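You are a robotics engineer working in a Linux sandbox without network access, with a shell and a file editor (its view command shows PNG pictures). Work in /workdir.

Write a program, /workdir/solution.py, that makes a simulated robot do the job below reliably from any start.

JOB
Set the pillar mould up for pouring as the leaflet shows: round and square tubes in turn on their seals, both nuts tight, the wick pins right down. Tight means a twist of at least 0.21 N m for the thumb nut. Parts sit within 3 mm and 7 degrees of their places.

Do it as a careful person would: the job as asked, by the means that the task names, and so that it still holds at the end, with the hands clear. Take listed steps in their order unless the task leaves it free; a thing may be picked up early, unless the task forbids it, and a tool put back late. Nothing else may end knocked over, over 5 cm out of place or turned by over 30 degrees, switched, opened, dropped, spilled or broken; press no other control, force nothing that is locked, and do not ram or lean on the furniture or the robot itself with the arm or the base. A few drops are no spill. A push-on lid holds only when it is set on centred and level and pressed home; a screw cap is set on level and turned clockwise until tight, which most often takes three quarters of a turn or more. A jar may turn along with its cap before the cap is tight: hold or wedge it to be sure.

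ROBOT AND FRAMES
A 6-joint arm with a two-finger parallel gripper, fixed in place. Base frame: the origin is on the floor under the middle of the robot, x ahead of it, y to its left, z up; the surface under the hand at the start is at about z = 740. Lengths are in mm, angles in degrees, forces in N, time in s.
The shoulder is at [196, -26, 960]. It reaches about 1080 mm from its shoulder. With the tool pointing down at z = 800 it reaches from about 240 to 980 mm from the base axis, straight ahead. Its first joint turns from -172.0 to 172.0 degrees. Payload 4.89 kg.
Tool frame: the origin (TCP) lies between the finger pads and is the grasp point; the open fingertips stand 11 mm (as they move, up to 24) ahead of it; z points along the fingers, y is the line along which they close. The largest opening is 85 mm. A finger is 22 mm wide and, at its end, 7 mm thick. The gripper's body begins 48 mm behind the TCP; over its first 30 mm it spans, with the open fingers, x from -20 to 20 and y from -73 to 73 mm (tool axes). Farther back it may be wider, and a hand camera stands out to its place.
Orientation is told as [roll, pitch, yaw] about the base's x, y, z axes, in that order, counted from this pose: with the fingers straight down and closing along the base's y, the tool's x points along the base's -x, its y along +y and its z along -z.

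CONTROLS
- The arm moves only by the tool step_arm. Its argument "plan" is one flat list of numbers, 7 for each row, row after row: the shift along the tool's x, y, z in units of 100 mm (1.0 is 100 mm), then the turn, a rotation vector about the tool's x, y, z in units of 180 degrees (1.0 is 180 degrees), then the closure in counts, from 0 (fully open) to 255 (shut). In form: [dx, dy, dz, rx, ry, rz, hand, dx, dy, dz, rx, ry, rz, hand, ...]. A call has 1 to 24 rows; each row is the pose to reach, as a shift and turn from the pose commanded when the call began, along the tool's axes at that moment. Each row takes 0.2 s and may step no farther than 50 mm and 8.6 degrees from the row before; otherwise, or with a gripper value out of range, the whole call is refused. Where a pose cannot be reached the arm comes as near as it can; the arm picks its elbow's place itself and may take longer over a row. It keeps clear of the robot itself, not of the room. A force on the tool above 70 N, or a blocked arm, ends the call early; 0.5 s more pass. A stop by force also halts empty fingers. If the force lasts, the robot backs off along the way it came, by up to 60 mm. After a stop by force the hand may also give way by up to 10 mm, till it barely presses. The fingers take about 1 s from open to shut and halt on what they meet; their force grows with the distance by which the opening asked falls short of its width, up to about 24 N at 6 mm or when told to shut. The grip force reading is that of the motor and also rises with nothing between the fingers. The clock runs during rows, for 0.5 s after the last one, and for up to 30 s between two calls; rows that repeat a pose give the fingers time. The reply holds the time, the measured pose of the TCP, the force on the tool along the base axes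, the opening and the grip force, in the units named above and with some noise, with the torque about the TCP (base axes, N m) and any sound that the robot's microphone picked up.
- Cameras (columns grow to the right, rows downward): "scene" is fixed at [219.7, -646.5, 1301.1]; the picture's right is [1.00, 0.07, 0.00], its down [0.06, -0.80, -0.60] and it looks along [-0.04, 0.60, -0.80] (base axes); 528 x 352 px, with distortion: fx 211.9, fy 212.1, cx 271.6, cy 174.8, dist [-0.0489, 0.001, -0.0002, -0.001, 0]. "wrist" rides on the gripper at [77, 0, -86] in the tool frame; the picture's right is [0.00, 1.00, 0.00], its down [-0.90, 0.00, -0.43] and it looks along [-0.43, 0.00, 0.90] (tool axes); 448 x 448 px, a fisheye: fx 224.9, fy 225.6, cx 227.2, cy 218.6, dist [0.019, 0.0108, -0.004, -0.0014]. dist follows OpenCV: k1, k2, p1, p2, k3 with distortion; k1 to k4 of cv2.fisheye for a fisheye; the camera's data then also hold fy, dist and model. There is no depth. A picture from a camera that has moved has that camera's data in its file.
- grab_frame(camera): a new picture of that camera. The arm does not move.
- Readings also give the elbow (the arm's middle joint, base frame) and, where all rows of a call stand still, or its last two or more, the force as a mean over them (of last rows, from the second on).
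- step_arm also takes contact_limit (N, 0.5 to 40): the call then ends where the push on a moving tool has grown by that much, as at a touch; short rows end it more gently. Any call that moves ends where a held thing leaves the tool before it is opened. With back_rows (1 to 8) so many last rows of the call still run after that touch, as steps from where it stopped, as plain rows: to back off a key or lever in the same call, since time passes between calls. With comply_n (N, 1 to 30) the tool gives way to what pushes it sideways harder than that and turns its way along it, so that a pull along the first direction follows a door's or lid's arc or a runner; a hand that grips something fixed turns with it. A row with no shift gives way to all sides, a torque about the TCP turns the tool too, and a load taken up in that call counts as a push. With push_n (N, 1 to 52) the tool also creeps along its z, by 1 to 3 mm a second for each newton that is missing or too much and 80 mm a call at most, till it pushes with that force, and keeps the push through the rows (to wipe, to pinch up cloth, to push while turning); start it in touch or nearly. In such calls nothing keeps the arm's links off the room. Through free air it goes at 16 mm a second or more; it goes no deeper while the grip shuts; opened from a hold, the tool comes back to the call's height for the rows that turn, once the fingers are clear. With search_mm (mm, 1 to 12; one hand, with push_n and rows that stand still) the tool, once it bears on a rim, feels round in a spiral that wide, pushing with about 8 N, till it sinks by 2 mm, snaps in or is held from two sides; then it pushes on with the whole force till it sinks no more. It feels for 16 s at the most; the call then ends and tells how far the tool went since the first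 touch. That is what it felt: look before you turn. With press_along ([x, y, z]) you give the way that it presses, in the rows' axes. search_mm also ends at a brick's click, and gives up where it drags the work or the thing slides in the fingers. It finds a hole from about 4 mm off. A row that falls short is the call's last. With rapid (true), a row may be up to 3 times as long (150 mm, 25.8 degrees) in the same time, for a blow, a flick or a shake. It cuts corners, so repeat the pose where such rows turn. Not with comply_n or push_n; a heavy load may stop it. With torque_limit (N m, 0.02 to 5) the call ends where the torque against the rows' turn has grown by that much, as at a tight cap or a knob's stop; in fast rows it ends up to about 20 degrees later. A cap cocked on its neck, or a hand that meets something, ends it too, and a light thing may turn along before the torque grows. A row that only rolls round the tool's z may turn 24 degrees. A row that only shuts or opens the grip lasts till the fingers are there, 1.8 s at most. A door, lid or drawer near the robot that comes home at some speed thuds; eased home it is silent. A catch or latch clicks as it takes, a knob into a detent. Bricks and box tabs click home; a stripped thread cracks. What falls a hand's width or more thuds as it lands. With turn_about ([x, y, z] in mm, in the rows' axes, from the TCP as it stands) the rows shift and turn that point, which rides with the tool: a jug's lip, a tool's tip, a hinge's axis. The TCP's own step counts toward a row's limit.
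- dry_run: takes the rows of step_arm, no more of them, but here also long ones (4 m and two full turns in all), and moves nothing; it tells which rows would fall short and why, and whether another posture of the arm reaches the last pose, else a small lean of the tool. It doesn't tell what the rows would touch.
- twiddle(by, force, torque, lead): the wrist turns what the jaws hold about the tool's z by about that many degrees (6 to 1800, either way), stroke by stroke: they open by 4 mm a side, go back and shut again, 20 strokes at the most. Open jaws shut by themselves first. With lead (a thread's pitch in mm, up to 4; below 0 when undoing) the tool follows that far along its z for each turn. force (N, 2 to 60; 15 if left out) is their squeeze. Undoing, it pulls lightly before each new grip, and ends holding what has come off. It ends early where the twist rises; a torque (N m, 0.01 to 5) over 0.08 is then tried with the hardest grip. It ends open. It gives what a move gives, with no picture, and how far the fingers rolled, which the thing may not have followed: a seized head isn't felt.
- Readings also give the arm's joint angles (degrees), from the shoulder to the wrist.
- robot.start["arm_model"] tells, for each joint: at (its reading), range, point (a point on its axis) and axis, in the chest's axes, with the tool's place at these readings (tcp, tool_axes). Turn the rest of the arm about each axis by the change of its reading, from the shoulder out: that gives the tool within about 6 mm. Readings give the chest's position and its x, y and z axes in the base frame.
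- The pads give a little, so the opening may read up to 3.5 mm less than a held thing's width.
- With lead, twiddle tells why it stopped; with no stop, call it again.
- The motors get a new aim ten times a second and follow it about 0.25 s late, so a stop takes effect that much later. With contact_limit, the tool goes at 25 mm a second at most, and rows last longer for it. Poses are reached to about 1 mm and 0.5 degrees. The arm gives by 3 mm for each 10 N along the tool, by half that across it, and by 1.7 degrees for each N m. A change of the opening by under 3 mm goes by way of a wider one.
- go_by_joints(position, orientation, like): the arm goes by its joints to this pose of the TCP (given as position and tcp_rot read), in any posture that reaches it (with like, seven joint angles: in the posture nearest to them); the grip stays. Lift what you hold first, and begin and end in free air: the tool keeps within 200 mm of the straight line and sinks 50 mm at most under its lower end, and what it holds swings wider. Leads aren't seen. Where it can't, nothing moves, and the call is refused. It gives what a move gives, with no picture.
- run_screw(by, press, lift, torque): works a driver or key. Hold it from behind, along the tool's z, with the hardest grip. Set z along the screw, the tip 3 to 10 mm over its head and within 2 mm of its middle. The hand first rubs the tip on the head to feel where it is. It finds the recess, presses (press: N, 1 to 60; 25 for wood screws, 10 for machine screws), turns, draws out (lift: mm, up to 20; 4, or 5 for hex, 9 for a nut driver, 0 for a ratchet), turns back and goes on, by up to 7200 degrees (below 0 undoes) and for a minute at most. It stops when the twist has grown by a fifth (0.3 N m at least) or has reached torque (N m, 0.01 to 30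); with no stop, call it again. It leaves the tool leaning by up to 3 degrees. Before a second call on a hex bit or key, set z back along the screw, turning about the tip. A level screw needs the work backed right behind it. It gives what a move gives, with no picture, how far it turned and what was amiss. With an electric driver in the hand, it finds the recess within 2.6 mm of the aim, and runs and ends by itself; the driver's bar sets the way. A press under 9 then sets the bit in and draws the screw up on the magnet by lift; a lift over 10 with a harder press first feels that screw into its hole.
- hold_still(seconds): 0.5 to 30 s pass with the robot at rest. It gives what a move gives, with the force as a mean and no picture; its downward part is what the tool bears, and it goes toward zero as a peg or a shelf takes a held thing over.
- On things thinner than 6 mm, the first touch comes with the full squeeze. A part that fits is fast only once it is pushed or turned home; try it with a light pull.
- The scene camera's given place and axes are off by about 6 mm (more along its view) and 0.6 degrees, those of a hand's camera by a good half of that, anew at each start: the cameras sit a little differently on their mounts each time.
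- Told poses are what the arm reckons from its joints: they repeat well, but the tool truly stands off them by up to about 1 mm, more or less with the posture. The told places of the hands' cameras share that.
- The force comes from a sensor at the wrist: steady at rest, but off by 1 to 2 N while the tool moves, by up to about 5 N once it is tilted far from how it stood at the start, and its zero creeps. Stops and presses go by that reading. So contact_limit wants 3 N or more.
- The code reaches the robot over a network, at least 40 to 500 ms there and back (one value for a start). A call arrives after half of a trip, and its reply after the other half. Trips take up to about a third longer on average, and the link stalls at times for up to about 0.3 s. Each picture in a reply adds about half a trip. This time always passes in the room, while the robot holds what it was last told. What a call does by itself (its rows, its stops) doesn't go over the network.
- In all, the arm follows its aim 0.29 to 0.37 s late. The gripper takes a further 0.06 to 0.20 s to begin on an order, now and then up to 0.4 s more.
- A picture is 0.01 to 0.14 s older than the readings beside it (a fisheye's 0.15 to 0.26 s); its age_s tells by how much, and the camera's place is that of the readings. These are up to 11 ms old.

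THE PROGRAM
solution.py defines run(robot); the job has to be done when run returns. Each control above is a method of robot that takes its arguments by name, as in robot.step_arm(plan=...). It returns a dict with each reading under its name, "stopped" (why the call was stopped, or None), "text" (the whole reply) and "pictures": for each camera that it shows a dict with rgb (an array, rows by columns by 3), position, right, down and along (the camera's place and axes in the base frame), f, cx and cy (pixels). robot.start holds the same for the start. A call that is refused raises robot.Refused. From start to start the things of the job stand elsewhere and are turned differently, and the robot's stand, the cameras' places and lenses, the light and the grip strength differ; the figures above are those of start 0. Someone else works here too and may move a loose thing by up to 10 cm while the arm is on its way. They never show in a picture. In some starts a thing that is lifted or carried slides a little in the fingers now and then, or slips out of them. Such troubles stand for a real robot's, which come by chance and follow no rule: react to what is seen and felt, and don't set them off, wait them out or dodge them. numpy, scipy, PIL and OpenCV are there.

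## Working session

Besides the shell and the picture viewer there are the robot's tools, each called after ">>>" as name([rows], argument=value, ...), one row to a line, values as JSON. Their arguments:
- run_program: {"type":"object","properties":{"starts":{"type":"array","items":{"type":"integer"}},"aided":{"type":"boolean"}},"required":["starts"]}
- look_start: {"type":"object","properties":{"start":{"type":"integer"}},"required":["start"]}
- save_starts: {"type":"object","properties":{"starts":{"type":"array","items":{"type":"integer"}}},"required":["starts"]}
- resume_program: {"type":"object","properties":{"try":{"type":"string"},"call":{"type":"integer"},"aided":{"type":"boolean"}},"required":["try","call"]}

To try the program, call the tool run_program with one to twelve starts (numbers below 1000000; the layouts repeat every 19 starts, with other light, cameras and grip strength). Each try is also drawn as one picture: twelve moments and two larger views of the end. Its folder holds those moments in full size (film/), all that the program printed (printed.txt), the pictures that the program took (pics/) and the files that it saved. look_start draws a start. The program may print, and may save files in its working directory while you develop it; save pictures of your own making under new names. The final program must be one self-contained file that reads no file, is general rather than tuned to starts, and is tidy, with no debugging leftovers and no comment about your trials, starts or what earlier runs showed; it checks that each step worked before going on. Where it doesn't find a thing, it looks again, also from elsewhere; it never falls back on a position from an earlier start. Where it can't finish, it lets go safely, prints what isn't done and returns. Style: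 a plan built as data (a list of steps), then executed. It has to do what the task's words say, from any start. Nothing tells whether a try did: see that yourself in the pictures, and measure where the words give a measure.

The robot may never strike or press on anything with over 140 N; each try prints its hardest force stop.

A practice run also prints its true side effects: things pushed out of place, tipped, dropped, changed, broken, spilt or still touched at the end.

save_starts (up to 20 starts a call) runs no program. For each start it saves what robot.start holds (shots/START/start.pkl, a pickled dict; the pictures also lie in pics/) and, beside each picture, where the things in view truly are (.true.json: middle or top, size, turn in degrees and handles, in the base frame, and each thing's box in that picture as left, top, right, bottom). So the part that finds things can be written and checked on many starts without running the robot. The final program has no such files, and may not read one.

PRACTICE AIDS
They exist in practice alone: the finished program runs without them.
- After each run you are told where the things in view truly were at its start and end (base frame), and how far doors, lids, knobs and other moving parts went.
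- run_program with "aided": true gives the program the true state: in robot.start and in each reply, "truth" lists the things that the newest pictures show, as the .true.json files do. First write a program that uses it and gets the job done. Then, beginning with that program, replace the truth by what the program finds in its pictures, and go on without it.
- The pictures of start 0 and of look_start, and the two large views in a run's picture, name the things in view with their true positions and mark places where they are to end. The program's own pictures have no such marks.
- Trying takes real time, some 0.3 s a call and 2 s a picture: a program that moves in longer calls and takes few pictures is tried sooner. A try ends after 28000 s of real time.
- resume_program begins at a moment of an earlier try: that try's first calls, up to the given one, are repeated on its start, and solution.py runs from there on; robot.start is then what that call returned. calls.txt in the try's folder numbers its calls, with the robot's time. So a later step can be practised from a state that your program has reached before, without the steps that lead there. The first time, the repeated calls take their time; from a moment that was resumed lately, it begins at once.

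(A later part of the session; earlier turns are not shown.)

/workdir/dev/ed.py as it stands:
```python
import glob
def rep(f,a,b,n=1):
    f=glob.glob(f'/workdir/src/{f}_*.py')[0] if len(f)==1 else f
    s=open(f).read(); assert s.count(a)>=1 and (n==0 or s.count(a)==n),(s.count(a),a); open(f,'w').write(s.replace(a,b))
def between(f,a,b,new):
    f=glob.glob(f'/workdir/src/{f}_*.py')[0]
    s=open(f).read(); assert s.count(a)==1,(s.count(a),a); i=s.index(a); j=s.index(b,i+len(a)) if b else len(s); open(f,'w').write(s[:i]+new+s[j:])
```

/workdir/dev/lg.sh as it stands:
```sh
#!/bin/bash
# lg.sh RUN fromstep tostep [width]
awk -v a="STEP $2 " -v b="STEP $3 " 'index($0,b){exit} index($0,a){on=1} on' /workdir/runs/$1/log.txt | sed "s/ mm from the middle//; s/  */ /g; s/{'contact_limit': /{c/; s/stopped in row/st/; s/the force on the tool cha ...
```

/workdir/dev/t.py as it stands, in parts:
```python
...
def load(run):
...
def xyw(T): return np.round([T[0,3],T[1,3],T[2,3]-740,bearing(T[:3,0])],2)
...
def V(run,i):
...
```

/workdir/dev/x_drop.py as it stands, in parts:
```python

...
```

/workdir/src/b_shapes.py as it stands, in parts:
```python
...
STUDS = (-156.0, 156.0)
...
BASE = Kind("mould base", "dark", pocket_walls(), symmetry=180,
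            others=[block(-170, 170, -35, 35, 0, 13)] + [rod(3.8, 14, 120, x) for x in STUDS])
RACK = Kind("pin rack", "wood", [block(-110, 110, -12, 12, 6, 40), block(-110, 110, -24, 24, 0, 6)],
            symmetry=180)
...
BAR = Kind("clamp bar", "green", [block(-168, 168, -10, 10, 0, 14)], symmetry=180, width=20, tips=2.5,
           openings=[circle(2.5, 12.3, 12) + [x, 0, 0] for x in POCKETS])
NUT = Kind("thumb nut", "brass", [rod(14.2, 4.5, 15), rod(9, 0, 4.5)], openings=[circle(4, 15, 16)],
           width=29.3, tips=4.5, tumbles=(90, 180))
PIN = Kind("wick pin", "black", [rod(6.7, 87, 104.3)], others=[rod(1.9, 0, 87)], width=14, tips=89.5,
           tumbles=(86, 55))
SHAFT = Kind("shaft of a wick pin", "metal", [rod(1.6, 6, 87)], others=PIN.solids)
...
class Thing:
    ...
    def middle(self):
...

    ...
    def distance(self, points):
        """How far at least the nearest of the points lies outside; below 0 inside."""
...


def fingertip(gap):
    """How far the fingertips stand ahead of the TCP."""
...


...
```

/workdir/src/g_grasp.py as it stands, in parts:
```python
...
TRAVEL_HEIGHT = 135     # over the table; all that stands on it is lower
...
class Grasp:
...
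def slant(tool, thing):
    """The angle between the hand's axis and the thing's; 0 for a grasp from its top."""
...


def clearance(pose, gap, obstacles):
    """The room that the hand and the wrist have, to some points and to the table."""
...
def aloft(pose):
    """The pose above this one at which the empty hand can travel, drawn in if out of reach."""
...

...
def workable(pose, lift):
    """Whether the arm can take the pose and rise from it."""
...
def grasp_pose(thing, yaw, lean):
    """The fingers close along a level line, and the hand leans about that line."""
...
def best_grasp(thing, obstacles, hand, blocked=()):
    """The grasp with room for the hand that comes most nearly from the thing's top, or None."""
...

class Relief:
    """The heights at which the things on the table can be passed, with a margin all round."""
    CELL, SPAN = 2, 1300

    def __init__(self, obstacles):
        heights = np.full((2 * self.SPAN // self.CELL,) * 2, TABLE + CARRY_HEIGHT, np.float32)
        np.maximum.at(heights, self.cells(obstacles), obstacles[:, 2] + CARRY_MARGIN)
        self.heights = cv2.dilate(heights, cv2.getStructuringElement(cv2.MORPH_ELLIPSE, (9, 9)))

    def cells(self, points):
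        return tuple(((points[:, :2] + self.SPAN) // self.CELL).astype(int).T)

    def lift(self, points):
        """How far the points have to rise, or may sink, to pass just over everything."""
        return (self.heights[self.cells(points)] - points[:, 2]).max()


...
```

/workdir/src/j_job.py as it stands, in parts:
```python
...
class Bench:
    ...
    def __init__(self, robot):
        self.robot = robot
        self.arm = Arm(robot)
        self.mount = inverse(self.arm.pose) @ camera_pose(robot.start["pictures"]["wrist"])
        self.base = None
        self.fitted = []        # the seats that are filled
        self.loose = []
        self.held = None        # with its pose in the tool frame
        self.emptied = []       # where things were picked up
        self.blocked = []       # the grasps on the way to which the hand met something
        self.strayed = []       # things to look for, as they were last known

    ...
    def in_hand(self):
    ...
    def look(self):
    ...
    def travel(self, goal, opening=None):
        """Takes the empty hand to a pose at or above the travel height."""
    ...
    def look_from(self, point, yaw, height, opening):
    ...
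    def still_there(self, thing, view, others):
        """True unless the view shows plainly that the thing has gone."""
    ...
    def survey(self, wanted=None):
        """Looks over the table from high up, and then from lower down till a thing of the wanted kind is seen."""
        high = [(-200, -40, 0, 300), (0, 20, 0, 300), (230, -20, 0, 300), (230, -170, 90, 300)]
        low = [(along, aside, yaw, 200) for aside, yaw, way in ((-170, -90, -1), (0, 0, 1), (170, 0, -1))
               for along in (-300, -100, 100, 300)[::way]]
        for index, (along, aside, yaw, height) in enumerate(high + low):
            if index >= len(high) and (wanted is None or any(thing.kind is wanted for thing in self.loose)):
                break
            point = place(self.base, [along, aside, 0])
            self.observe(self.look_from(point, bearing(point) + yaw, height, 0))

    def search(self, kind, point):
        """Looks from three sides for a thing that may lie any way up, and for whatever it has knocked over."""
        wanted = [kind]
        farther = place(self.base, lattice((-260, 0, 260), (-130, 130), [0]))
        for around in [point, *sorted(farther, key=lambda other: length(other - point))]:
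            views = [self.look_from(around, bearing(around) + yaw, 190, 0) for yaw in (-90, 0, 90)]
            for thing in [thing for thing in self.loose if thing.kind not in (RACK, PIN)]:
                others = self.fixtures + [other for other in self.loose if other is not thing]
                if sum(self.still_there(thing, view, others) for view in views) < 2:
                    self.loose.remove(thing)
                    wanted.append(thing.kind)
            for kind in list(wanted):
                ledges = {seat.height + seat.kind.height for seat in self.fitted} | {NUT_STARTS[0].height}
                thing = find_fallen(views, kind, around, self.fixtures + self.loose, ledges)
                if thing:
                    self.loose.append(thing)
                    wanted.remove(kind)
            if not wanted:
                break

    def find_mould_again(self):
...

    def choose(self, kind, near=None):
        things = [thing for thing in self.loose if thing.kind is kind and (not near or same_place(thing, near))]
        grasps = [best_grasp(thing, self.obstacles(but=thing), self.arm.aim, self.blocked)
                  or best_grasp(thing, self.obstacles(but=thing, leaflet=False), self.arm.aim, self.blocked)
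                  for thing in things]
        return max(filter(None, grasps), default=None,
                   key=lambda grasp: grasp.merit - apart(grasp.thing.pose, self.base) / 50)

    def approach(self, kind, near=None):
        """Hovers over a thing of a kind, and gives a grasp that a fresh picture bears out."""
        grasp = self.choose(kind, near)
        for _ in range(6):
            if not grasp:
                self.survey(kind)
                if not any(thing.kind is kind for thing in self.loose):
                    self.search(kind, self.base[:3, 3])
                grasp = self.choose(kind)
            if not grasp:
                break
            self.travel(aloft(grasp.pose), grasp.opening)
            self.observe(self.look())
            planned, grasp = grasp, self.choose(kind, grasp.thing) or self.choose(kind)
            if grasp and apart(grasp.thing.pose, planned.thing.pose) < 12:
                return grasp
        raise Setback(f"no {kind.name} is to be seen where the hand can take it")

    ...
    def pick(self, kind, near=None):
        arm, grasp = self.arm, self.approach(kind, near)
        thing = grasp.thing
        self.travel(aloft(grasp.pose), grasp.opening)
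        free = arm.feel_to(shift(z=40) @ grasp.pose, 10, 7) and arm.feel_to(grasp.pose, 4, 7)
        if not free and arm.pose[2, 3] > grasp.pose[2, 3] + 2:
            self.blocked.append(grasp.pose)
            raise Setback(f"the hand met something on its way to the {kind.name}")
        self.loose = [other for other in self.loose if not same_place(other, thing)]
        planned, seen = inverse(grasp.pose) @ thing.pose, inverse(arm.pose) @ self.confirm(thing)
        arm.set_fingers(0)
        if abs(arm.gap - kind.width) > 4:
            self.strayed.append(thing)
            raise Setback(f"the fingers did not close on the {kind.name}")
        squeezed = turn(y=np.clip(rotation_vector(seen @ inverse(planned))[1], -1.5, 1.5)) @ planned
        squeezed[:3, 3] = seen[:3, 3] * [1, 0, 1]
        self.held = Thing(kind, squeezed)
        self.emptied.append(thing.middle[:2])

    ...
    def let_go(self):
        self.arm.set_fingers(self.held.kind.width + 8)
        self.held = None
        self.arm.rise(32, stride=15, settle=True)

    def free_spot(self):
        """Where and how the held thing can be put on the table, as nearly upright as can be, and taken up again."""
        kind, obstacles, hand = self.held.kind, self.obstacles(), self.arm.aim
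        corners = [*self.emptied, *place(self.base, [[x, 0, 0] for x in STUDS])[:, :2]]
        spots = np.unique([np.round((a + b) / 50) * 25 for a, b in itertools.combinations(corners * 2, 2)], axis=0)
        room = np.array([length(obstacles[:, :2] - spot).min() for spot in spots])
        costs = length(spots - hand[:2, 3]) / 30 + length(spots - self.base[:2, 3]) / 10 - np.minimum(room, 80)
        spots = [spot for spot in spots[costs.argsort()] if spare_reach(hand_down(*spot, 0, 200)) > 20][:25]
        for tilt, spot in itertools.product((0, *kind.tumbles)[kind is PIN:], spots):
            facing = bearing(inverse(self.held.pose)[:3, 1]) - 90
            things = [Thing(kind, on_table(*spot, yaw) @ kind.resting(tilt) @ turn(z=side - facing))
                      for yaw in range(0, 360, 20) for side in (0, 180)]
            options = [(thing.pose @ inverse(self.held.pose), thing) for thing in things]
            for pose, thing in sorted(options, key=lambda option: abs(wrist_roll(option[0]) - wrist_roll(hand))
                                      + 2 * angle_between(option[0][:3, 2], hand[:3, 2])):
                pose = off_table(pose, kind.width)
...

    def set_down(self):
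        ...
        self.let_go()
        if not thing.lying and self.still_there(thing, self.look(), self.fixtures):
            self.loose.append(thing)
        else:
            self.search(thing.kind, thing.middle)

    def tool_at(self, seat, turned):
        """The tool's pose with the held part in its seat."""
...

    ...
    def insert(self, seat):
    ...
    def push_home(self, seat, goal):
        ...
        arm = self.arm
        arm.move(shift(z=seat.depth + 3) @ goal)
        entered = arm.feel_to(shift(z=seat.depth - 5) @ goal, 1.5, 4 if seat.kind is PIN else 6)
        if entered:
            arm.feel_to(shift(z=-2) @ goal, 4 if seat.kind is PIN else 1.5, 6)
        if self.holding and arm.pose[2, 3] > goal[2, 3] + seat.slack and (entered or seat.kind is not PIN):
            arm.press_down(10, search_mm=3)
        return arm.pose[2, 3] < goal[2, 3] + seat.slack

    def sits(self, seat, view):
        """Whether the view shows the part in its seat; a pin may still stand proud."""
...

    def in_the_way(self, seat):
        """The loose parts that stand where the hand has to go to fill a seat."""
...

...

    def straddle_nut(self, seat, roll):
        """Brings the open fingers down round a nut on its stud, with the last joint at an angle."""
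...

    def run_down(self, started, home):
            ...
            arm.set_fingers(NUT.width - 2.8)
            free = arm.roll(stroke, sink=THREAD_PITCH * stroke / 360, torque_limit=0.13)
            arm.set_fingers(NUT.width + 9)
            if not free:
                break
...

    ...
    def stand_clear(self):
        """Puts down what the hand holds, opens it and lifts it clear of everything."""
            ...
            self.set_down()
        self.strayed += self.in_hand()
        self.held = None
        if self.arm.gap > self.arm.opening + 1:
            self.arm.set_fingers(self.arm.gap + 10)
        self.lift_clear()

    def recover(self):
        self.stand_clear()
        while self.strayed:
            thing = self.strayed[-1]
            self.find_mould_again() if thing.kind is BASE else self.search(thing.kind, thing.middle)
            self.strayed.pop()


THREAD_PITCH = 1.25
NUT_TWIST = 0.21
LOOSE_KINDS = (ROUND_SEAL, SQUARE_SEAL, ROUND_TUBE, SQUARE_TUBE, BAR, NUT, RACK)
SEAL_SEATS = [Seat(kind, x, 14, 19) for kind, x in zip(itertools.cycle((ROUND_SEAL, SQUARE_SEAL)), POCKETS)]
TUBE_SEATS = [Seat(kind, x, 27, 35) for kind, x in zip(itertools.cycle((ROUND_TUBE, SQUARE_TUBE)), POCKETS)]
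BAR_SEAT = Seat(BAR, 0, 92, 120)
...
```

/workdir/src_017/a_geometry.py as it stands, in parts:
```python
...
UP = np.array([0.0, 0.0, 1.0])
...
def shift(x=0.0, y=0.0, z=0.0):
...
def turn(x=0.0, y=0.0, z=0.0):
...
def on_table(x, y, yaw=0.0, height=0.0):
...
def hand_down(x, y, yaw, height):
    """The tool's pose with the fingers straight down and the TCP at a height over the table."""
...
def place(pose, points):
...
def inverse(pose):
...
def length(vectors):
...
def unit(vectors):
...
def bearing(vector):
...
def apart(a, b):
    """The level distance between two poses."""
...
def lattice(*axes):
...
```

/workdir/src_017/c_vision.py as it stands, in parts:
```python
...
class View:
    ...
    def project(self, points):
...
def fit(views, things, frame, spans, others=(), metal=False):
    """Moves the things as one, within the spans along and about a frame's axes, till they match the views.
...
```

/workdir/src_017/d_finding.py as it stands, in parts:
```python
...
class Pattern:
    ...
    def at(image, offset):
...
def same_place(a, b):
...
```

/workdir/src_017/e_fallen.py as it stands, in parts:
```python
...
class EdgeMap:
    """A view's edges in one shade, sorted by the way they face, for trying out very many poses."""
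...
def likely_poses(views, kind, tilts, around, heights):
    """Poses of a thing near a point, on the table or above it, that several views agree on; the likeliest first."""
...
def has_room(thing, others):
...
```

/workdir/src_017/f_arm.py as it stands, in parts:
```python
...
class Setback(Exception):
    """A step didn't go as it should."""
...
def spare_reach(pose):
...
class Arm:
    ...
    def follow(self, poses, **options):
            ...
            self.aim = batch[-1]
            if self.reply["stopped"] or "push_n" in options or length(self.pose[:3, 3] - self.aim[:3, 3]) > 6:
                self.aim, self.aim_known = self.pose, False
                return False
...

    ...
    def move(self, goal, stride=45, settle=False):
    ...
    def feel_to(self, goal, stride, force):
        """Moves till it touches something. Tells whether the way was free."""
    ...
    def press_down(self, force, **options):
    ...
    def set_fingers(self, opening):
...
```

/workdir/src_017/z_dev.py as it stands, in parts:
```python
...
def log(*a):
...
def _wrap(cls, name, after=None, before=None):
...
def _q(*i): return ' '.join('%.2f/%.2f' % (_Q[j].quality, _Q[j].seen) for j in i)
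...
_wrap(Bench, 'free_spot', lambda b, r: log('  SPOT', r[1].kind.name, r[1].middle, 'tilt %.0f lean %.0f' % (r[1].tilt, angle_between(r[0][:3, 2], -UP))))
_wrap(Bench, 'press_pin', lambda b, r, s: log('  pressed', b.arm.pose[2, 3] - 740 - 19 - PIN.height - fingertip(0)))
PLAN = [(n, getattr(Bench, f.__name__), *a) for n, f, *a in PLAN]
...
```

View /workdir/v/a.png

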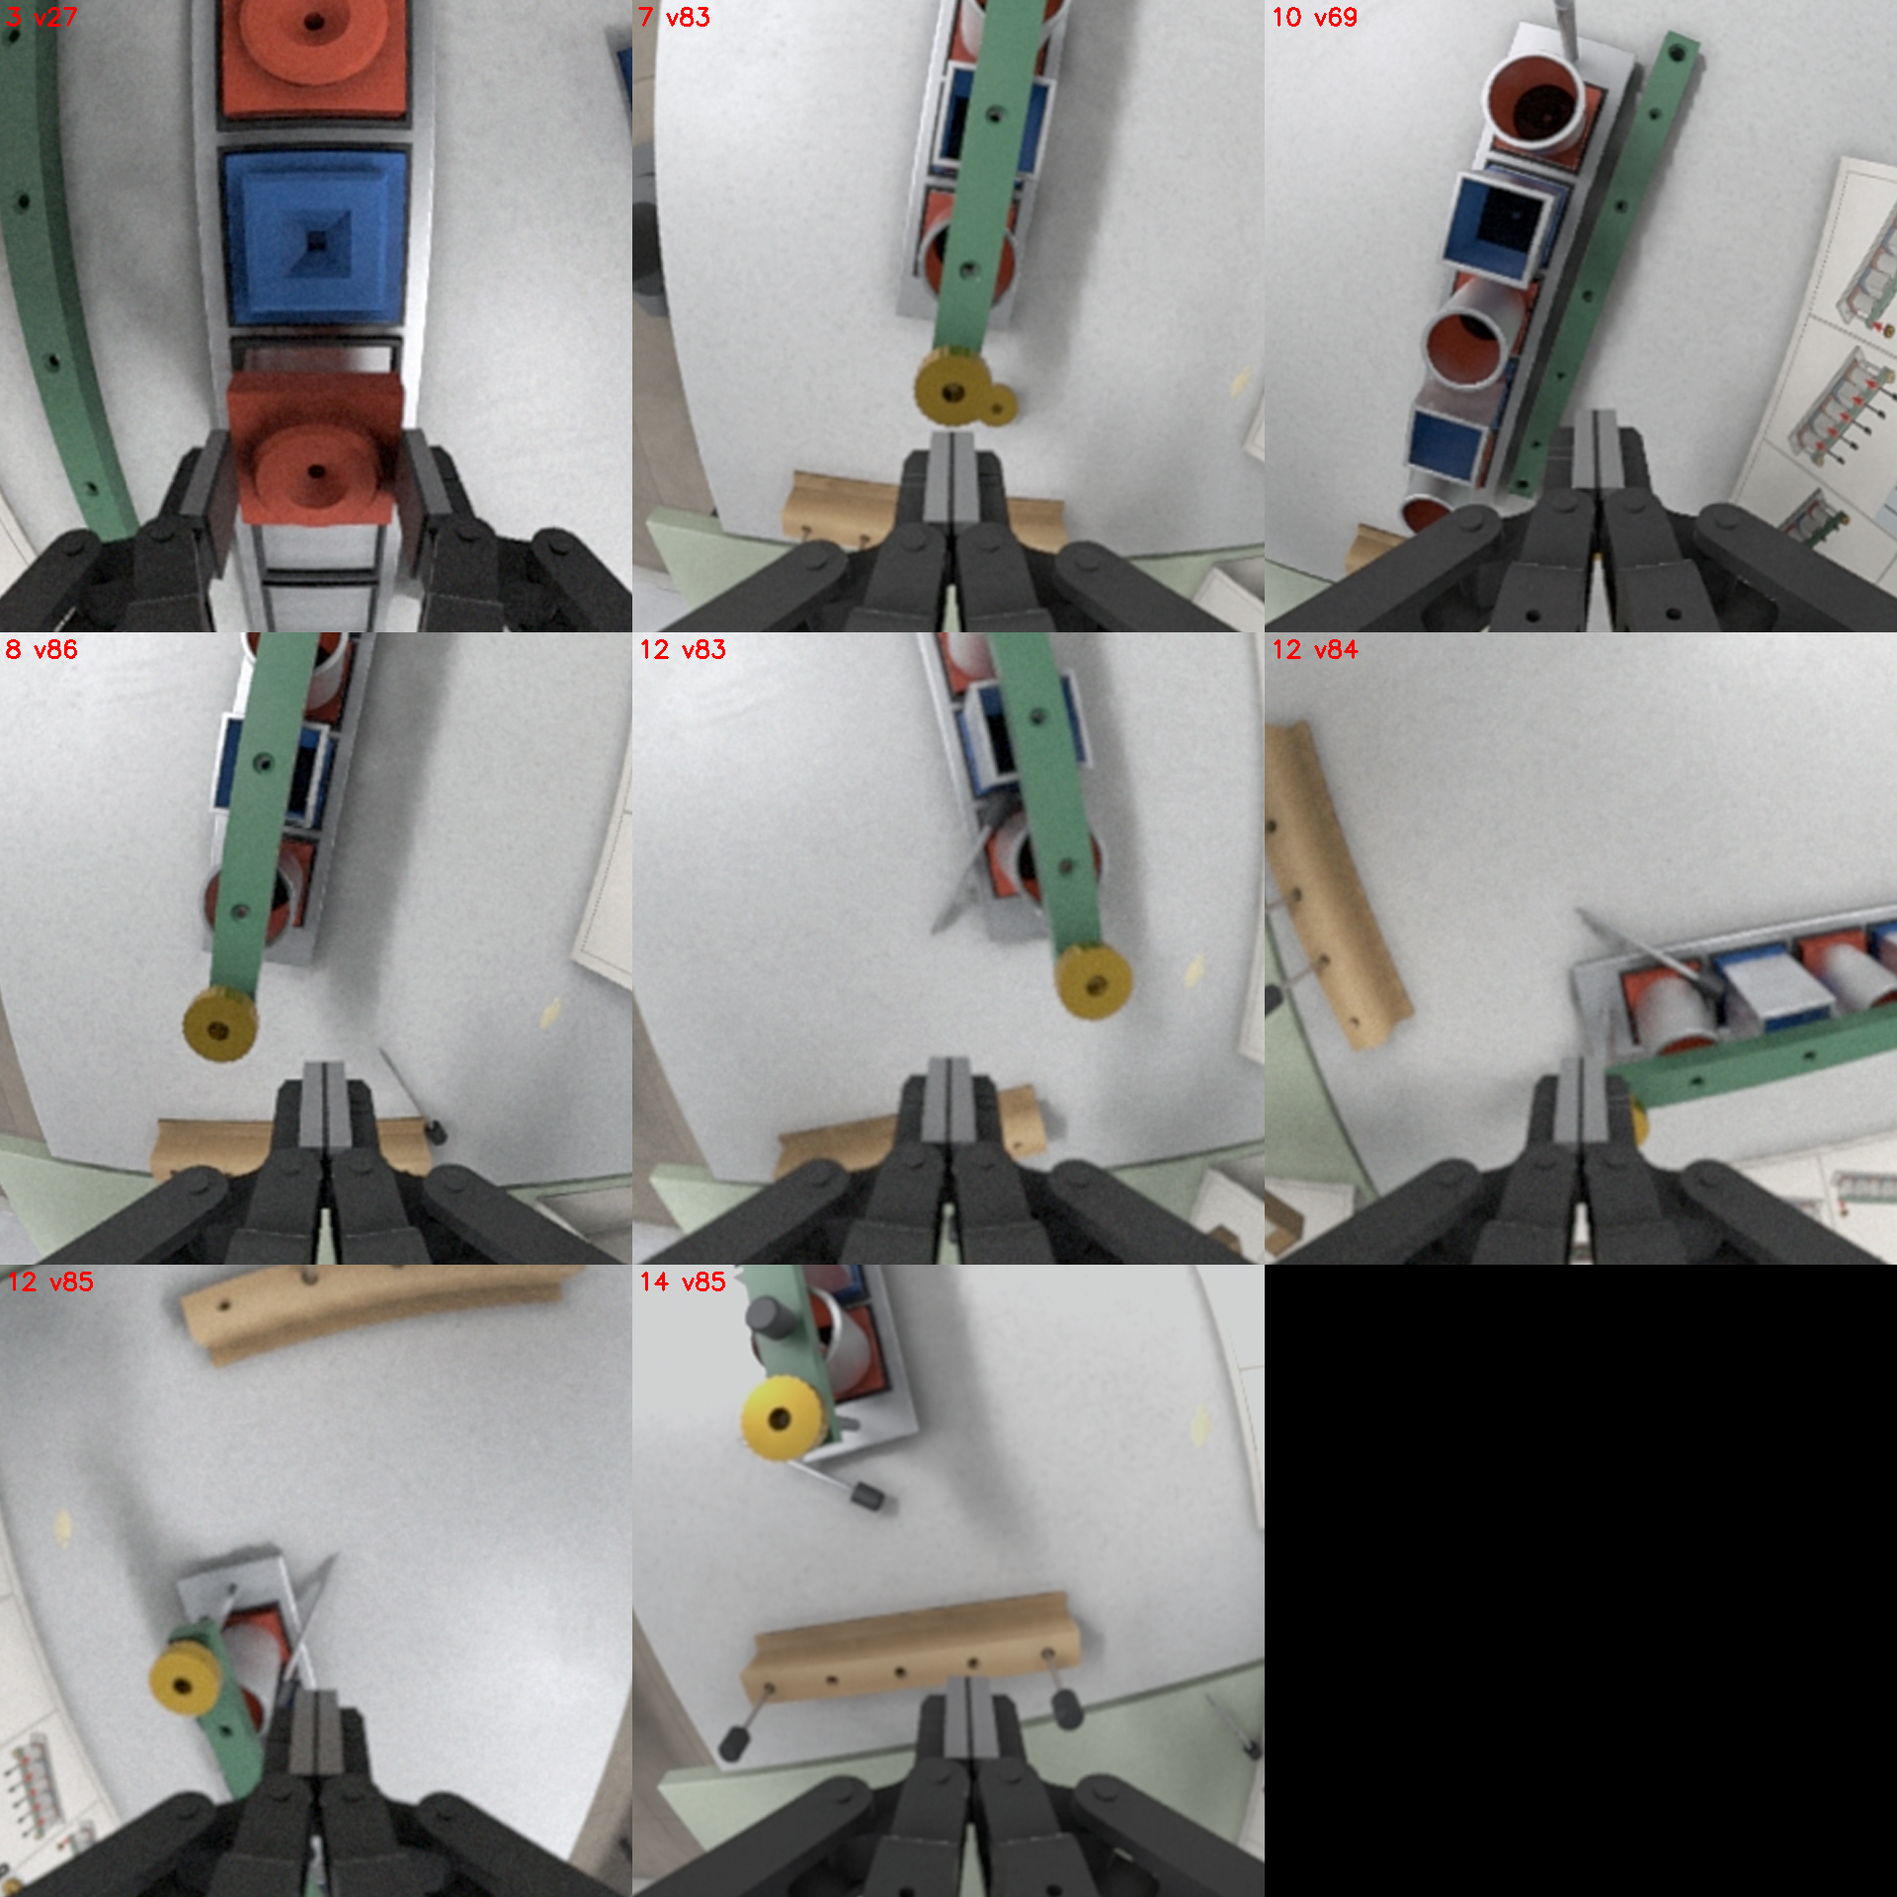

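```bash
cd /workdir && grep -h "search_mm" runs/01[57]_*/log.txt runs/020_*/log.txt | sed "s/  */ /g; s/{'push_n': 10, 'search_mm': 3}//; s/ T \[[^]]*\]//; s/the tool went since the first touch//" | cut -c1-210; grep -c "let go at" runs/01[57]_*/log.txt runs/020_*/log.txt | awk -F: '{s+=$2} END{print s}'; for r in 3 7 10; do grep STEP runs/020_start$r/log.txt | awk '{printf "%s:%d ", $3,$1}'; echo; done; dev/lg.sh 020_start12 25 26 150 | grep -v "{c7}" | head -20
```

```text
 387.3 #282  [637.8, -459.9, 858.8] F [0.8, 1.0, -2.5] gap 20.0 j6 -96.7 : [1.6, 2.6, -28.3] | stopped in row 3: it sank and bears again, or is held from two sides; the commanded pose is now the measured one
 309.6 #181  [634.4, -435.0, 832.1] F [-0.9, 2.2, 7.0] gap 41.6 j6 73.5 : [-0.6, 1.1, -0.1]
 212.2 #137  [753.7, -306.4, 782.5] F [0.5, 0.3, -0.1] gap 46.0 j6 -72.4 : [-1.3, 0.3, -3.5] | stopped in row 3: it sank and bears again, or is held from two sides; the commanded pose is now the measured one
 118.8 #70  [721.3, -310.7, 791.3] F [-0.1, -0.5, -0.5] gap 35.1 j6 -84.1 : [-0.3, -0.9, -2.5] | stopped in row 3: it sank and bears again, or is held from two sides; the commanded pose is now the measured one
 135.7 #76  [720.6, -310.5, 791.4] F [-0.2, -0.8, -0.6] gap 35.1 j6 -84.7 : [0.0, 0.7, -2.2] | stopped in row 3: it sank and bears again, or is held from two sides; the commanded pose is now the measured one
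 145.7 #89  [575.3, -285.2, 781.9] F [1.2, 0.0, 0.7] gap 46.0 j6 -90.8 : [-1.2, 0.7, 0.3] | stopped in row 3: it sank and bears again, or is held from two sides; the commanded pose is now the measured one
 72.0 #37  [529.5, -541.3, 781.9] F [1.5, 0.1, 1.3] gap 46.4 j6 -114.1 : [-1.0, 0.1, -3.1] | stopped in row 3: it sank and bears again, or is held from two sides; the commanded pose is now the measured one
 379.2 #174  [477.5, -339.3, 832.0] F [-4.4, 3.2, 8.1] gap 41.3 j6 -96.1 : [0.8, -1.0, -0.4]
 206.3 #88  [638.7, -457.0, 782.0] F [6.7, -16.4, 4.0] gap 46.0 j6 -97.2 : [0.3, 1.0, 0.2]
 900.7 #350  [529.6, -468.9, 894.0] F [3.2, -1.1, 5.7] gap 28.4 j6 -95.7 : [-1.7, -2.7, -0.3]
 970.5 #375  [530.2, -469.0, 895.8] F [4.0, -2.0, 6.8] gap 28.4 j6 -95.9 : [-1.6, -2.9, -0.5]
 994.5 #381  [528.8, -464.9, 895.4] F [-1.9, -3.6, 7.4] gap 28.4 j6 -95.1 : [-2.7, 1.8, -0.4]
1018.4 #387  [528.4, -468.9, 894.9] F [3.0, -0.8, 4.8] gap 28.4 j6 -95.3 : [-2.3, -2.4, -0.3]
1085.4 #410  [529.6, -468.8, 893.1] F [3.5, -1.6, 5.9] gap 28.4 j6 -95.1 : [-1.9, -2.8, -0.3]
 128.0 #69  [660.4, -378.0, 782.1] F [0.0, -0.8, 0.9] gap 46.1 j6 -81.2 : [0.3, 1.4, 0.4] | stopped in row 3: it sank and bears again, or is held from two sides; the commanded pose is now the measured one
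 360.0 #172  [660.6, -379.4, 833.0] F [-0.2, 1.0, 1.2] gap 41.3 j6 -81.2 : [-0.1, -0.3, -5.4] | stopped in row 3: it sank and bears again, or is held from two sides; the commanded pose is now the measured one
266
0:0 1:22 2:39 2:77 2:133 3:133 4:178 4:230 4:273 
0:0 1:26 2:45 3:78 4:112 5:145 5:186 6:239 7:272 7:314 8:378 9:414 10:451 11:521 12:669 12:706 13:772 13:864 13:942 13:1057 
0:0 1:29 2:49 2:93 3:150 4:189 5:224 6:263 7:297 8:336 9:374 9:414 10:481 11:551 12:621 12:660 12:708 12:727 
1131.5 STEP 25 fit the wick pins call 457 real 1336
1136.5 v130 observe 0 0 0 0 0 0 1 0
1139.9 v131 observe 0 0 0 0 0 0 1 0
1143.4 v132 observe 0 0 0 0 0 0 1 0
1148.0 v133 observe 0 0 0 0 0 0 1 0
1154.3 v134 observe 0 0 0 0 0 0 1 0
1157.3 v135 observe 0 0 0 0 0 0 1 0
1160.4 v136 observe 0 0 0 0 0 0 1 0
1163.3 v137 observe 0 0 0 0 0 0 1 0
1167.6 v138 observe 0 0 0 0 0 0 1 0
1170.8 v139 observe 0 0 0 0 0 0 1 0
1173.8 v140 observe 0 0 0 0 0 0 1 0
1176.9 v141 observe 0 0 0 0 0 0 1 0
1179.9 v142 observe 0 0 0 0 0 0 1 0
1182.9 v143 observe 0 0 0 0 0 0 1 0
1185.7 v144 observe 0 0 0 0 0 0 1 0
1188.8 v145 observe 0 0 0 0 0 0 1 0
1200.1 v146 FALLEN wick pin None 11s
1223.6 v149 FALLEN wick pin None 9s
1246.5 v152 FALLEN wick pin None 9s
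```

```bash
cd /workdir && cat > /tmp/e2.py <<'EOF'
exec(open('/workdir/dev/ed.py').read())
rep('f','''            if self.reply["stopped"] or "push_n" in options or length(self.pose[:3, 3] - self.aim[:3, 3]) > 6:
''','''            short = length(self.pose[:3, 3] - self.aim[:3, 3]) > (6 if self.aim_known else 15)
            if self.reply["stopped"] or "push_n" in options or short:
''')
rep('g','class Relief:','''def best_pinch(thing, obstacles):
    """A hold anywhere on a thing that is hemmed in, good enough to slide it along; or None."""
    skin, options = thing.skin, []
    for point, yaw in itertools.product(np.unique(np.round(skin[:, :2] / 12), axis=0) * 12, range(0, 360, 15)):
        local = place(inverse(on_table(*point, yaw)), skin)
        strip = local[np.abs(local[:, 0]) < 14]
        if np.abs(local[:, 0]).min() < 5 and np.ptp(strip[:, 1]) < 77:
            _, aside, height = (strip.min(axis=0) + strip.max(axis=0)) / 2
            pose = hand_down(*point, yaw, max(height - 8, 1) + fingertip(0)) @ shift(y=aside)
            opening = round(np.ptp(strip[:, 1]) + 8)
            room = clearance(pose, opening, obstacles) if workable(pose, 45) else 0
            if room > 0.5:
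                merit = min(room, 6) - opening / 10 - length(thing.middle[:2] - pose[:2, 3]) / 20
                options.append(Grasp(thing, pose, opening, merit))
    return max(options, key=lambda grasp: grasp.merit, default=None)


def can_slide(pinch, step, obstacles):
    """Whether a pinched thing and the hand can make a level step without running into anything."""
    least = min(pinch.thing.distance(obstacles) - 2, 2)
    return all(Thing(pinch.thing.kind, shift(*part) @ pinch.thing.pose).distance(obstacles) > least
               and clearance(shift(*part) @ pinch.pose, pinch.opening, obstacles) > 0
               for part in np.linspace(step, 0 * step, int(length(step) / 5) + 1, endpoint=False))


class Relief:''')
rep('j','''        self.blocked = [] ''','''        self.aimed_at = None    # the seat that is being filled
        self.blocked = [] ''')
between('j','''            if not grasp:
                self.survey(kind)''','''            self.travel(aloft(grasp.pose), grasp.opening)
            self.observe''','''            if not grasp:
                self.bring_to_hand(kind, near)
                grasp, near = self.choose(kind), None
            if not grasp:
                break
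''')
rep('j','''    def approach(self, kind, near=None):''','''    def bring_to_hand(self, kind, near):
        """Looks for a thing of a kind and, if it is hemmed in, slides it into the open."""
        self.survey(kind)
        if not self.known(kind):
            self.search(kind, self.base[:3, 3])
        if self.known(kind, near) and not self.choose(kind, near):
            self.slide_out(self.known(kind, near)[0])

    def slide_out(self, thing):
        obstacles = self.obstacles(but=thing, leaflet=False)
        pinch = best_pinch(thing, obstacles)
        for spot in self.open_spots(thing.middle, self.obstacles(but=thing)) if pinch else []:
            step = spot - thing.middle[:2]
            moved = Thing(thing.kind, shift(*step) @ thing.pose)
            if can_slide(pinch, step, obstacles) and best_grasp(moved, obstacles, pinch.pose):
                self.reach_for(pinch)
                self.strayed.append(moved)
                self.arm.set_fingers(0)
                self.arm.feel_to(shift(*step, 1) @ self.arm.aim, 5, 8)
                return self.recover()
        raise Setback(f"the {thing.kind.name} is hemmed in")

    def reach_for(self, grasp):
        """Brings the open fingers down round a thing, which then no longer counts as lying about."""
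        self.travel(aloft(grasp.pose), grasp.opening)
        free = self.arm.feel_to(shift(z=40) @ grasp.pose, 10, 7) and self.arm.feel_to(grasp.pose, 4, 7)
        if not free and self.arm.pose[2, 3] > grasp.pose[2, 3] + 2:
            self.blocked.append(grasp.pose)
            raise Setback(f"the hand met something on its way to the {grasp.thing.kind.name}")
        self.loose = [other for other in self.loose if not same_place(other, grasp.thing)]

    def approach(self, kind, near=None):''')
between('j','''        self.travel(aloft(grasp.pose), grasp.opening)
        free = arm''','        planned, seen =','        self.reach_for(grasp)\n')
rep('j','''    def choose(self, kind, near=None):
        things = [thing for thing in self.loose if thing.kind is kind and (not near or same_place(thing, near))]
''','''    def known(self, kind, near=None):
        return [thing for thing in self.loose if thing.kind is kind and (not near or same_place(thing, near))]

    def choose(self, kind, near=None):
''')
rep('j','''                  for thing in things]
        return max(filter''','''                  for thing in self.known(kind, near)]
        return max(filter''')
rep('j','(wanted is None or any(thing.kind is wanted for thing in self.loose))','(wanted is None or self.known(wanted))')
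rep('j','''        self.arm.set_fingers(self.held.kind.width + 8)
        self.held = None
''','''        self.strayed += self.in_hand()
        self.arm.set_fingers(self.held.kind.width + 8)
        self.held = None
''')
between('j','    def free_spot(self):','        for tilt, spot in','''    def open_spots(self, near, obstacles):
        """Points between places where things have stood, so surely on the table; the roomy and near ones first."""
        corners = [*self.emptied, *place(self.base, lattice(STUDS, (-130, 130), [0]))[:, :2]]
        spots = np.unique([np.round((a + b) / 50) * 25 for a, b in itertools.combinations(corners * 2, 2)], axis=0)
        room = np.array([length(obstacles[:, :2] - spot).min() for spot in spots])
        costs = length(spots - near[:2]) / 10 + length(spots - self.base[:2, 3]) / 10 - np.minimum(room, 80)
        return [spot for spot in spots[costs.argsort()] if spare_reach(hand_down(*spot, 0, 150)) > 10]

    def free_spot(self):
        """Where and how the held thing can be put on the table, as nearly upright as can be, and taken up again."""
        kind, obstacles, hand = self.held.kind, self.obstacles(), self.arm.aim
        spots = self.open_spots(hand[:3, 3], obstacles)[:40]
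''')
between('j','        if not thing.lying and self.still_there(thing, self.look()','    def tool_at','''        if not thing.lying and self.still_there(thing, self.look(), self.fixtures):
            self.strayed.pop()
            self.loose.append(thing)

''')
rep('j','''        if self.holding and arm.pose[2, 3] > goal[2, 3] + seat.slack and (entered or seat.kind is not PIN):
            arm.press_down(10, search_mm=3)
''','''        for options in ({}, {"search_mm": 3}):
            if self.holding and arm.pose[2, 3] > goal[2, 3] + seat.slack and (entered or seat.kind is not PIN):
                arm.press_down(10, **options)
''')
rep('j','''        arm.move(shift(z=seat.depth + 3) @ goal)
        entered = arm.feel_to(''','''        arm.move(shift(z=seat.depth + 8) @ goal)
        entered = arm.feel_to(''')
between('j','    def in_the_way(self, seat):','    def straddle_nut','''    def fell_into(self, seat):
        """Whether views from both sides show a part that got away to be home in its seat."""
        home = Thing(seat.kind, self.base @ seat.pose)
        height = max(seat.height + seat.kind.height + 55, TRAVEL_HEIGHT + 25)
        views = [self.look_from(home.middle, bearing(-self.base[:3, 1]) + yaw, height, 60) for yaw in (-90, 90)]
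        found = Thing(seat.kind, fit(views, [home], shift(*home.middle), (3, 3, 6, 8, 8, 3), self.mould).pose)
        level = abs(found.middle[2] - home.middle[2]) < 1.8 and found.tilt < (3.5 if seat in SEAL_SEATS else 8)
        return all(self.sits(seat, view) for view in views) and (level or seat.kind in (NUT, PIN))

    def in_the_way(self, seat):
        """The loose parts that lie in a seat or where the hand has to go to fill it."""
        home = Thing(seat.kind, self.base @ seat.pose)
        poses = [grasp_pose(home, yaw, 0) for yaw in (0, 180)]
        return [thing for thing in self.loose if (thing.fallen or thing.kind not in (RACK, PIN))
                and (home.distance(thing.skin) < 3
                     or max(clearance(pose, round(seat.kind.width + 8), thing.skin) for pose in poses) < 1)]

    def install(self, seat):
        if seat in self.fitted:
            return
        self.aimed_at = seat
        for thing in self.in_the_way(seat):
            self.pick(thing.kind, near=thing)
            self.recover()
        self.pick(seat.kind)
        for _ in range(4):
            if slant(np.eye(4), self.held) > (42 if seat.kind is PIN else 15):
                self.recover()
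                self.pick(seat.kind)
        self.insert(seat)
        if not self.sits(seat, self.look()):
            raise Setback(f"{seat} is not to be seen in its seat")
        self.strayed.pop()
        self.fitted.append(seat)

''')
between('j','    def recover(self):','\n\nTHREAD_PITCH','''    def recover(self):
        """Empties the hand, and finds whatever is not accounted for."""
        self.stand_clear()
        while self.strayed:
            thing, seat = self.strayed[0], self.aimed_at
            if thing.kind is BASE:
                self.find_mould_again()
            elif thing.kind is seat.kind and apart(thing.pose, self.base @ seat.pose) < 60 and self.fell_into(seat):
                self.fitted.append(seat)
            else:
                self.search(thing.kind, thing.middle)
            self.strayed.pop(0)
''')
rep('z',"_wrap(Bench, 'press_pin',","""_wrap(Bench, 'fell_into', lambda b, r, s: log('  FALLEN into', r, _q(-3, -2, -1)))
_wrap(Bench, 'slide_out', None, lambda b, t: log('  SPOT slide', t.kind.name, t.middle))
_wrap(Bench, 'press_pin',""")
EOF
python3 /tmp/e2.py; cat > /tmp/t1.py <<'EOF'
exec(open('/workdir/dev/t.py').read())
def tr(b,thing):
    t0=time.time(); obstacles=b.obstacles(but=thing,leaflet=False); pinch=best_pinch(thing,obstacles); I=inverse(b.base)
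    print(thing.kind.name,place(I,thing.middle),pinch and (xyw(I@pinch.pose),pinch.opening,pinch.merit),time.time()-t0)
    for n,spot in enumerate(b.open_spots(thing.middle,b.obstacles(but=thing)) if pinch else []):
        step=spot-thing.middle[:2]; moved=Thing(thing.kind,shift(*step)@thing.pose)
        if can_slide(pinch,step,obstacles) and best_grasp(moved,obstacles,pinch.pose): print(n,place(I,moved.middle)); break
    print(time.time()-t0)
b=V('020_start10',75).b; tr(b,b.known(BAR)[0])
b=V('020_start8',118).b; tr(b,b.known(PIN)[0])
vs=[V('020_start12',i) for i in (83,84,85)]; b=vs[0].b
T=[t for v in vs for t in v.truth if t['name']=='wick pin' and t.get('tilt',0)>10][0]; print(T)
best=[]
for yaw in range(0,360,3):
    P=shift(*T['centre'])@turn(z=yaw)@turn(y=T['tilt'])@shift(z=-52.2)
    if not has_room(Thing(PIN,P),b.mould): continue
    m=fit(vs,[Thing(PIN,P),Thing(SHAFT,P)],shift(*Thing(PIN,P).middle),(3,3,5,3,3,3),b.fixtures+b.loose,metal=True); best.append((m.quality*m.seen,m.quality,m.seen,m.pose))
_,q,s,P=max(best,key=lambda x:x[0]); t=Thing(PIN,P); h=fit(vs,[t],shift(*t.middle),(.5,.5,0,0,0,0),b.fixtures); print(q,s,t.middle,h.quality,h.seen)
tr(b,t); np.save('/tmp/pin12.npy',P)
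heads=[]
for pose in likely_poses(vs,PIN,(65,),vs[0].hand.pose[:3,3],np.arange(-36,85,5)):
    if not any(same_place(Thing(PIN,pose),o) for o in b.loose+heads): heads.append(Thing(PIN,pose))
print([round(length(h.middle-t.middle)) for h in heads[:50]])
EOF
python3 /tmp/t1.py
```

```text
clamp bar [ 22.62 -55.71   7.  ] (array([-140.41,  -72.27, -715.  , -113.11]), 26, np.float64(-4.793446916086504)) 5.5389087200164795
0 [  20.57 -104.68    7.  ]
5.655740737915039
wick pin [-293.29 -161.11    6.12] (array([-294.73, -175.92, -715.  ,  -83.01]), 22, np.float64(3.055798187508344)) 0.8943636417388916
0 [-203.68 -121.31    6.12]
1.0782315731048584
{'name': 'wick pin', 'centre': [494.0, -523.0, 760.0], 'size': [14.0, 14.0, 105.0], 'yaw': -82.0, 'tilt': 68, 'foot_top_z': [732.0, 789.0]}
0.6939435557009391 0.8115942028985508 [ 530.7  -512.34  776.49] 0.38355581636720637 0.6601941747572816
wick pin [-92.09  17.21  36.49] (array([-155.93,   64.33, -715.  ,  142.04]), 12, np.float64(-1.2635515793443384)) 1.7882978916168213
0 [-55.92 114.28  36.49]
2.0608561038970947
[232, 212, 197, 265, 232, 76, 111, 57, 220, 57, 92, 248, 32, 85, 210, 223, 178, 26, 39, 79, 263, 54, 64, 158, 84, 109, 77, 236, 19, 256, 159, 188, 98, 87, 247, 278, 127, 229, 259, 139, 240, 118, 148, 238, 273, 241, 139, 61, 177, 230]
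```

```bash
cd /workdir && cat > /tmp/t1.py <<'EOF'
exec(open('/workdir/dev/t.py').read())
def pin_poses(views, around):
    lines=[EdgeMap(view,"metal") for view in views]
    offsets=lattice(np.arange(-25,25,2),np.arange(-25,25,2),[0]); hits=[]
    for cell,tilt in itertools.product(around[:2]+50*lattice(range(-2,3),range(-2,3)),range(30,84,6)):
        poses=np.array([on_table(*cell,yaw,1)@turn(y=tilt) for yaw in range(0,360,3)])
        axes=poses[:,:3,2]; points=poses[:,:3,3]+np.arange(8,80,8)[:,None,None]*axes; scores=[]
        for view,line in zip(views,lines):
            sides=view.project(points+np.multiply.outer([-1.6,1.6],unit(np.cross(points-view.eye,axes))))
            moves=view.project(poses[0,:3,3]+offsets+20*UP)-view.project(poses[0,:3,3]+20*UP)
            scores.append(line.at(sides[...,None,:]+moves,(sides[0]-sides[1])[...,None,:]).min(axis=0).mean(axis=0))
        s=sum(scores); i,j=np.unravel_index(s.argmax(),s.shape); hits.append((s[i,j],shift(*offsets[j])@poses[i]))
    return sorted(hits,key=lambda h:-h[0])
for run,i in (('12',83),('8',86),('14',85),('7',83),('12',70)):
    vs=[V('020_start'+run,i+k) for k in range(3)]; b=vs[0].b; t=Thing(PIN,np.load('/tmp/pin12.npy')); O=b.fixtures+b.loose
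    t0=time.time(); H=pin_poses(vs,vs[0].hand.pose[:3,3]); print(run,time.time()-t0); out=[]
    for s,P in [h for h in H[:60] if has_room(Thing(PIN,h[1]),O)][:10]:
        m=fit(vs,[Thing(PIN,P),Thing(SHAFT,P)],shift(*Thing(SHAFT,P).middle),(3,3,5,3,3,3),O,metal=True); th=Thing(PIN,m.pose)
        q=[fit(vs,[Thing(k,m.pose)],shift(*th.middle),(.5,.5,0,0,0,0),O,metal=True).quality for k in (PIN,SHAFT)]
        out.append((m.quality,'s%.2f q%.2f/%.2f head %.2f shaft %.2f d%.0f %s t%.0f'%(s,m.quality,m.seen,*q,length(th.middle-t.middle),np.round(place(inverse(b.base),th.middle)),th.tilt)))
    for o in sorted(out)[::-1][:4]: print('  ',o[1])
EOF
python3 /tmp/t1.py
```

```text
12 21.63428521156311
   s2.19 q0.74/0.82 head 0.37 shaft 0.82 d77 [-164.   34.   15.] t88
   s2.28 q0.72/0.30 head 0.40 shaft 0.99 d77 [-20.  34.  14.] t84
   s2.14 q0.71/0.44 head 0.28 shaft 0.86 d70 [-25.  34.  24.] t77
   s2.24 q0.70/0.57 head 0.32 shaft 0.84 d48 [-133.   35.   18.] t84
8 21.538387298583984
   s2.71 q0.91/0.81 head 0.99 shaft 0.89 d176 [-293. -161.    7.] t86
   s2.71 q0.90/0.82 head 0.98 shaft 0.89 d176 [-293. -161.    7.] t86
   s2.39 q0.80/0.79 head 0.53 shaft 0.86 d171 [-293. -156.   21.] t76
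   s2.31 q0.80/0.80 head 0.64 shaft 0.83 d164 [-289. -152.   27.] t71
14 21.3152756690979
   s2.76 q0.67/0.67 head 0.07 shaft 0.88 d259 [-134.   87.    7.] t89
   s2.59 q0.66/0.51 head 0.21 shaft 0.92 d250 [-144.   75.   12.] t83
   s2.37 q0.64/0.55 head 0.10 shaft 0.87 d253 [-141.   80.   15.] t79
   s2.32 q0.63/0.77 head 0.40 shaft 0.67 d301 [-378. -186.   15.] t79
7 21.892789602279663
   s2.27 q0.75/0.51 head 0.34 shaft 0.84 d163 [-38.  32.  30.] t72
   s2.19 q0.73/0.54 head 0.54 shaft 0.80 d158 [-43.  31.  42.] t63
   s2.26 q0.72/0.56 head 0.33 shaft 0.82 d152 [-52.  28.  68.] t44
   s2.14 q0.72/0.54 head 0.44 shaft 0.80 d161 [-40.  30.  49.] t58
12 20.63394045829773
   s2.53 q0.71/0.44 head 0.34 shaft 0.83 d30 [-78.  33.  15.] t77
   s2.49 q0.69/0.55 head 0.38 shaft 0.81 d44 [-54.  38.  30.] t69
   s2.54 q0.68/0.53 head 0.29 shaft 0.75 d73 [-23.  36.  23.] t78
   s2.37 q0.67/0.57 head 0.30 shaft 0.76 d54 [-43.  39.  34.] t67
```

```bash
cd /workdir && cat > /tmp/e2.py <<'EOF'
exec(open('/workdir/dev/ed.py').read())
rep('j','lattice((-260, 0, 260), (-130, 130), [0])','lattice(range(-500, 501, 250), (-150, 130), [0])')
EOF
python3 /tmp/e2.py; python3 dev/build.py extra=dev/x_drop.py "steps=[*range(15),*range(21,99)]" tries=4
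```

```text
1683 lines
```

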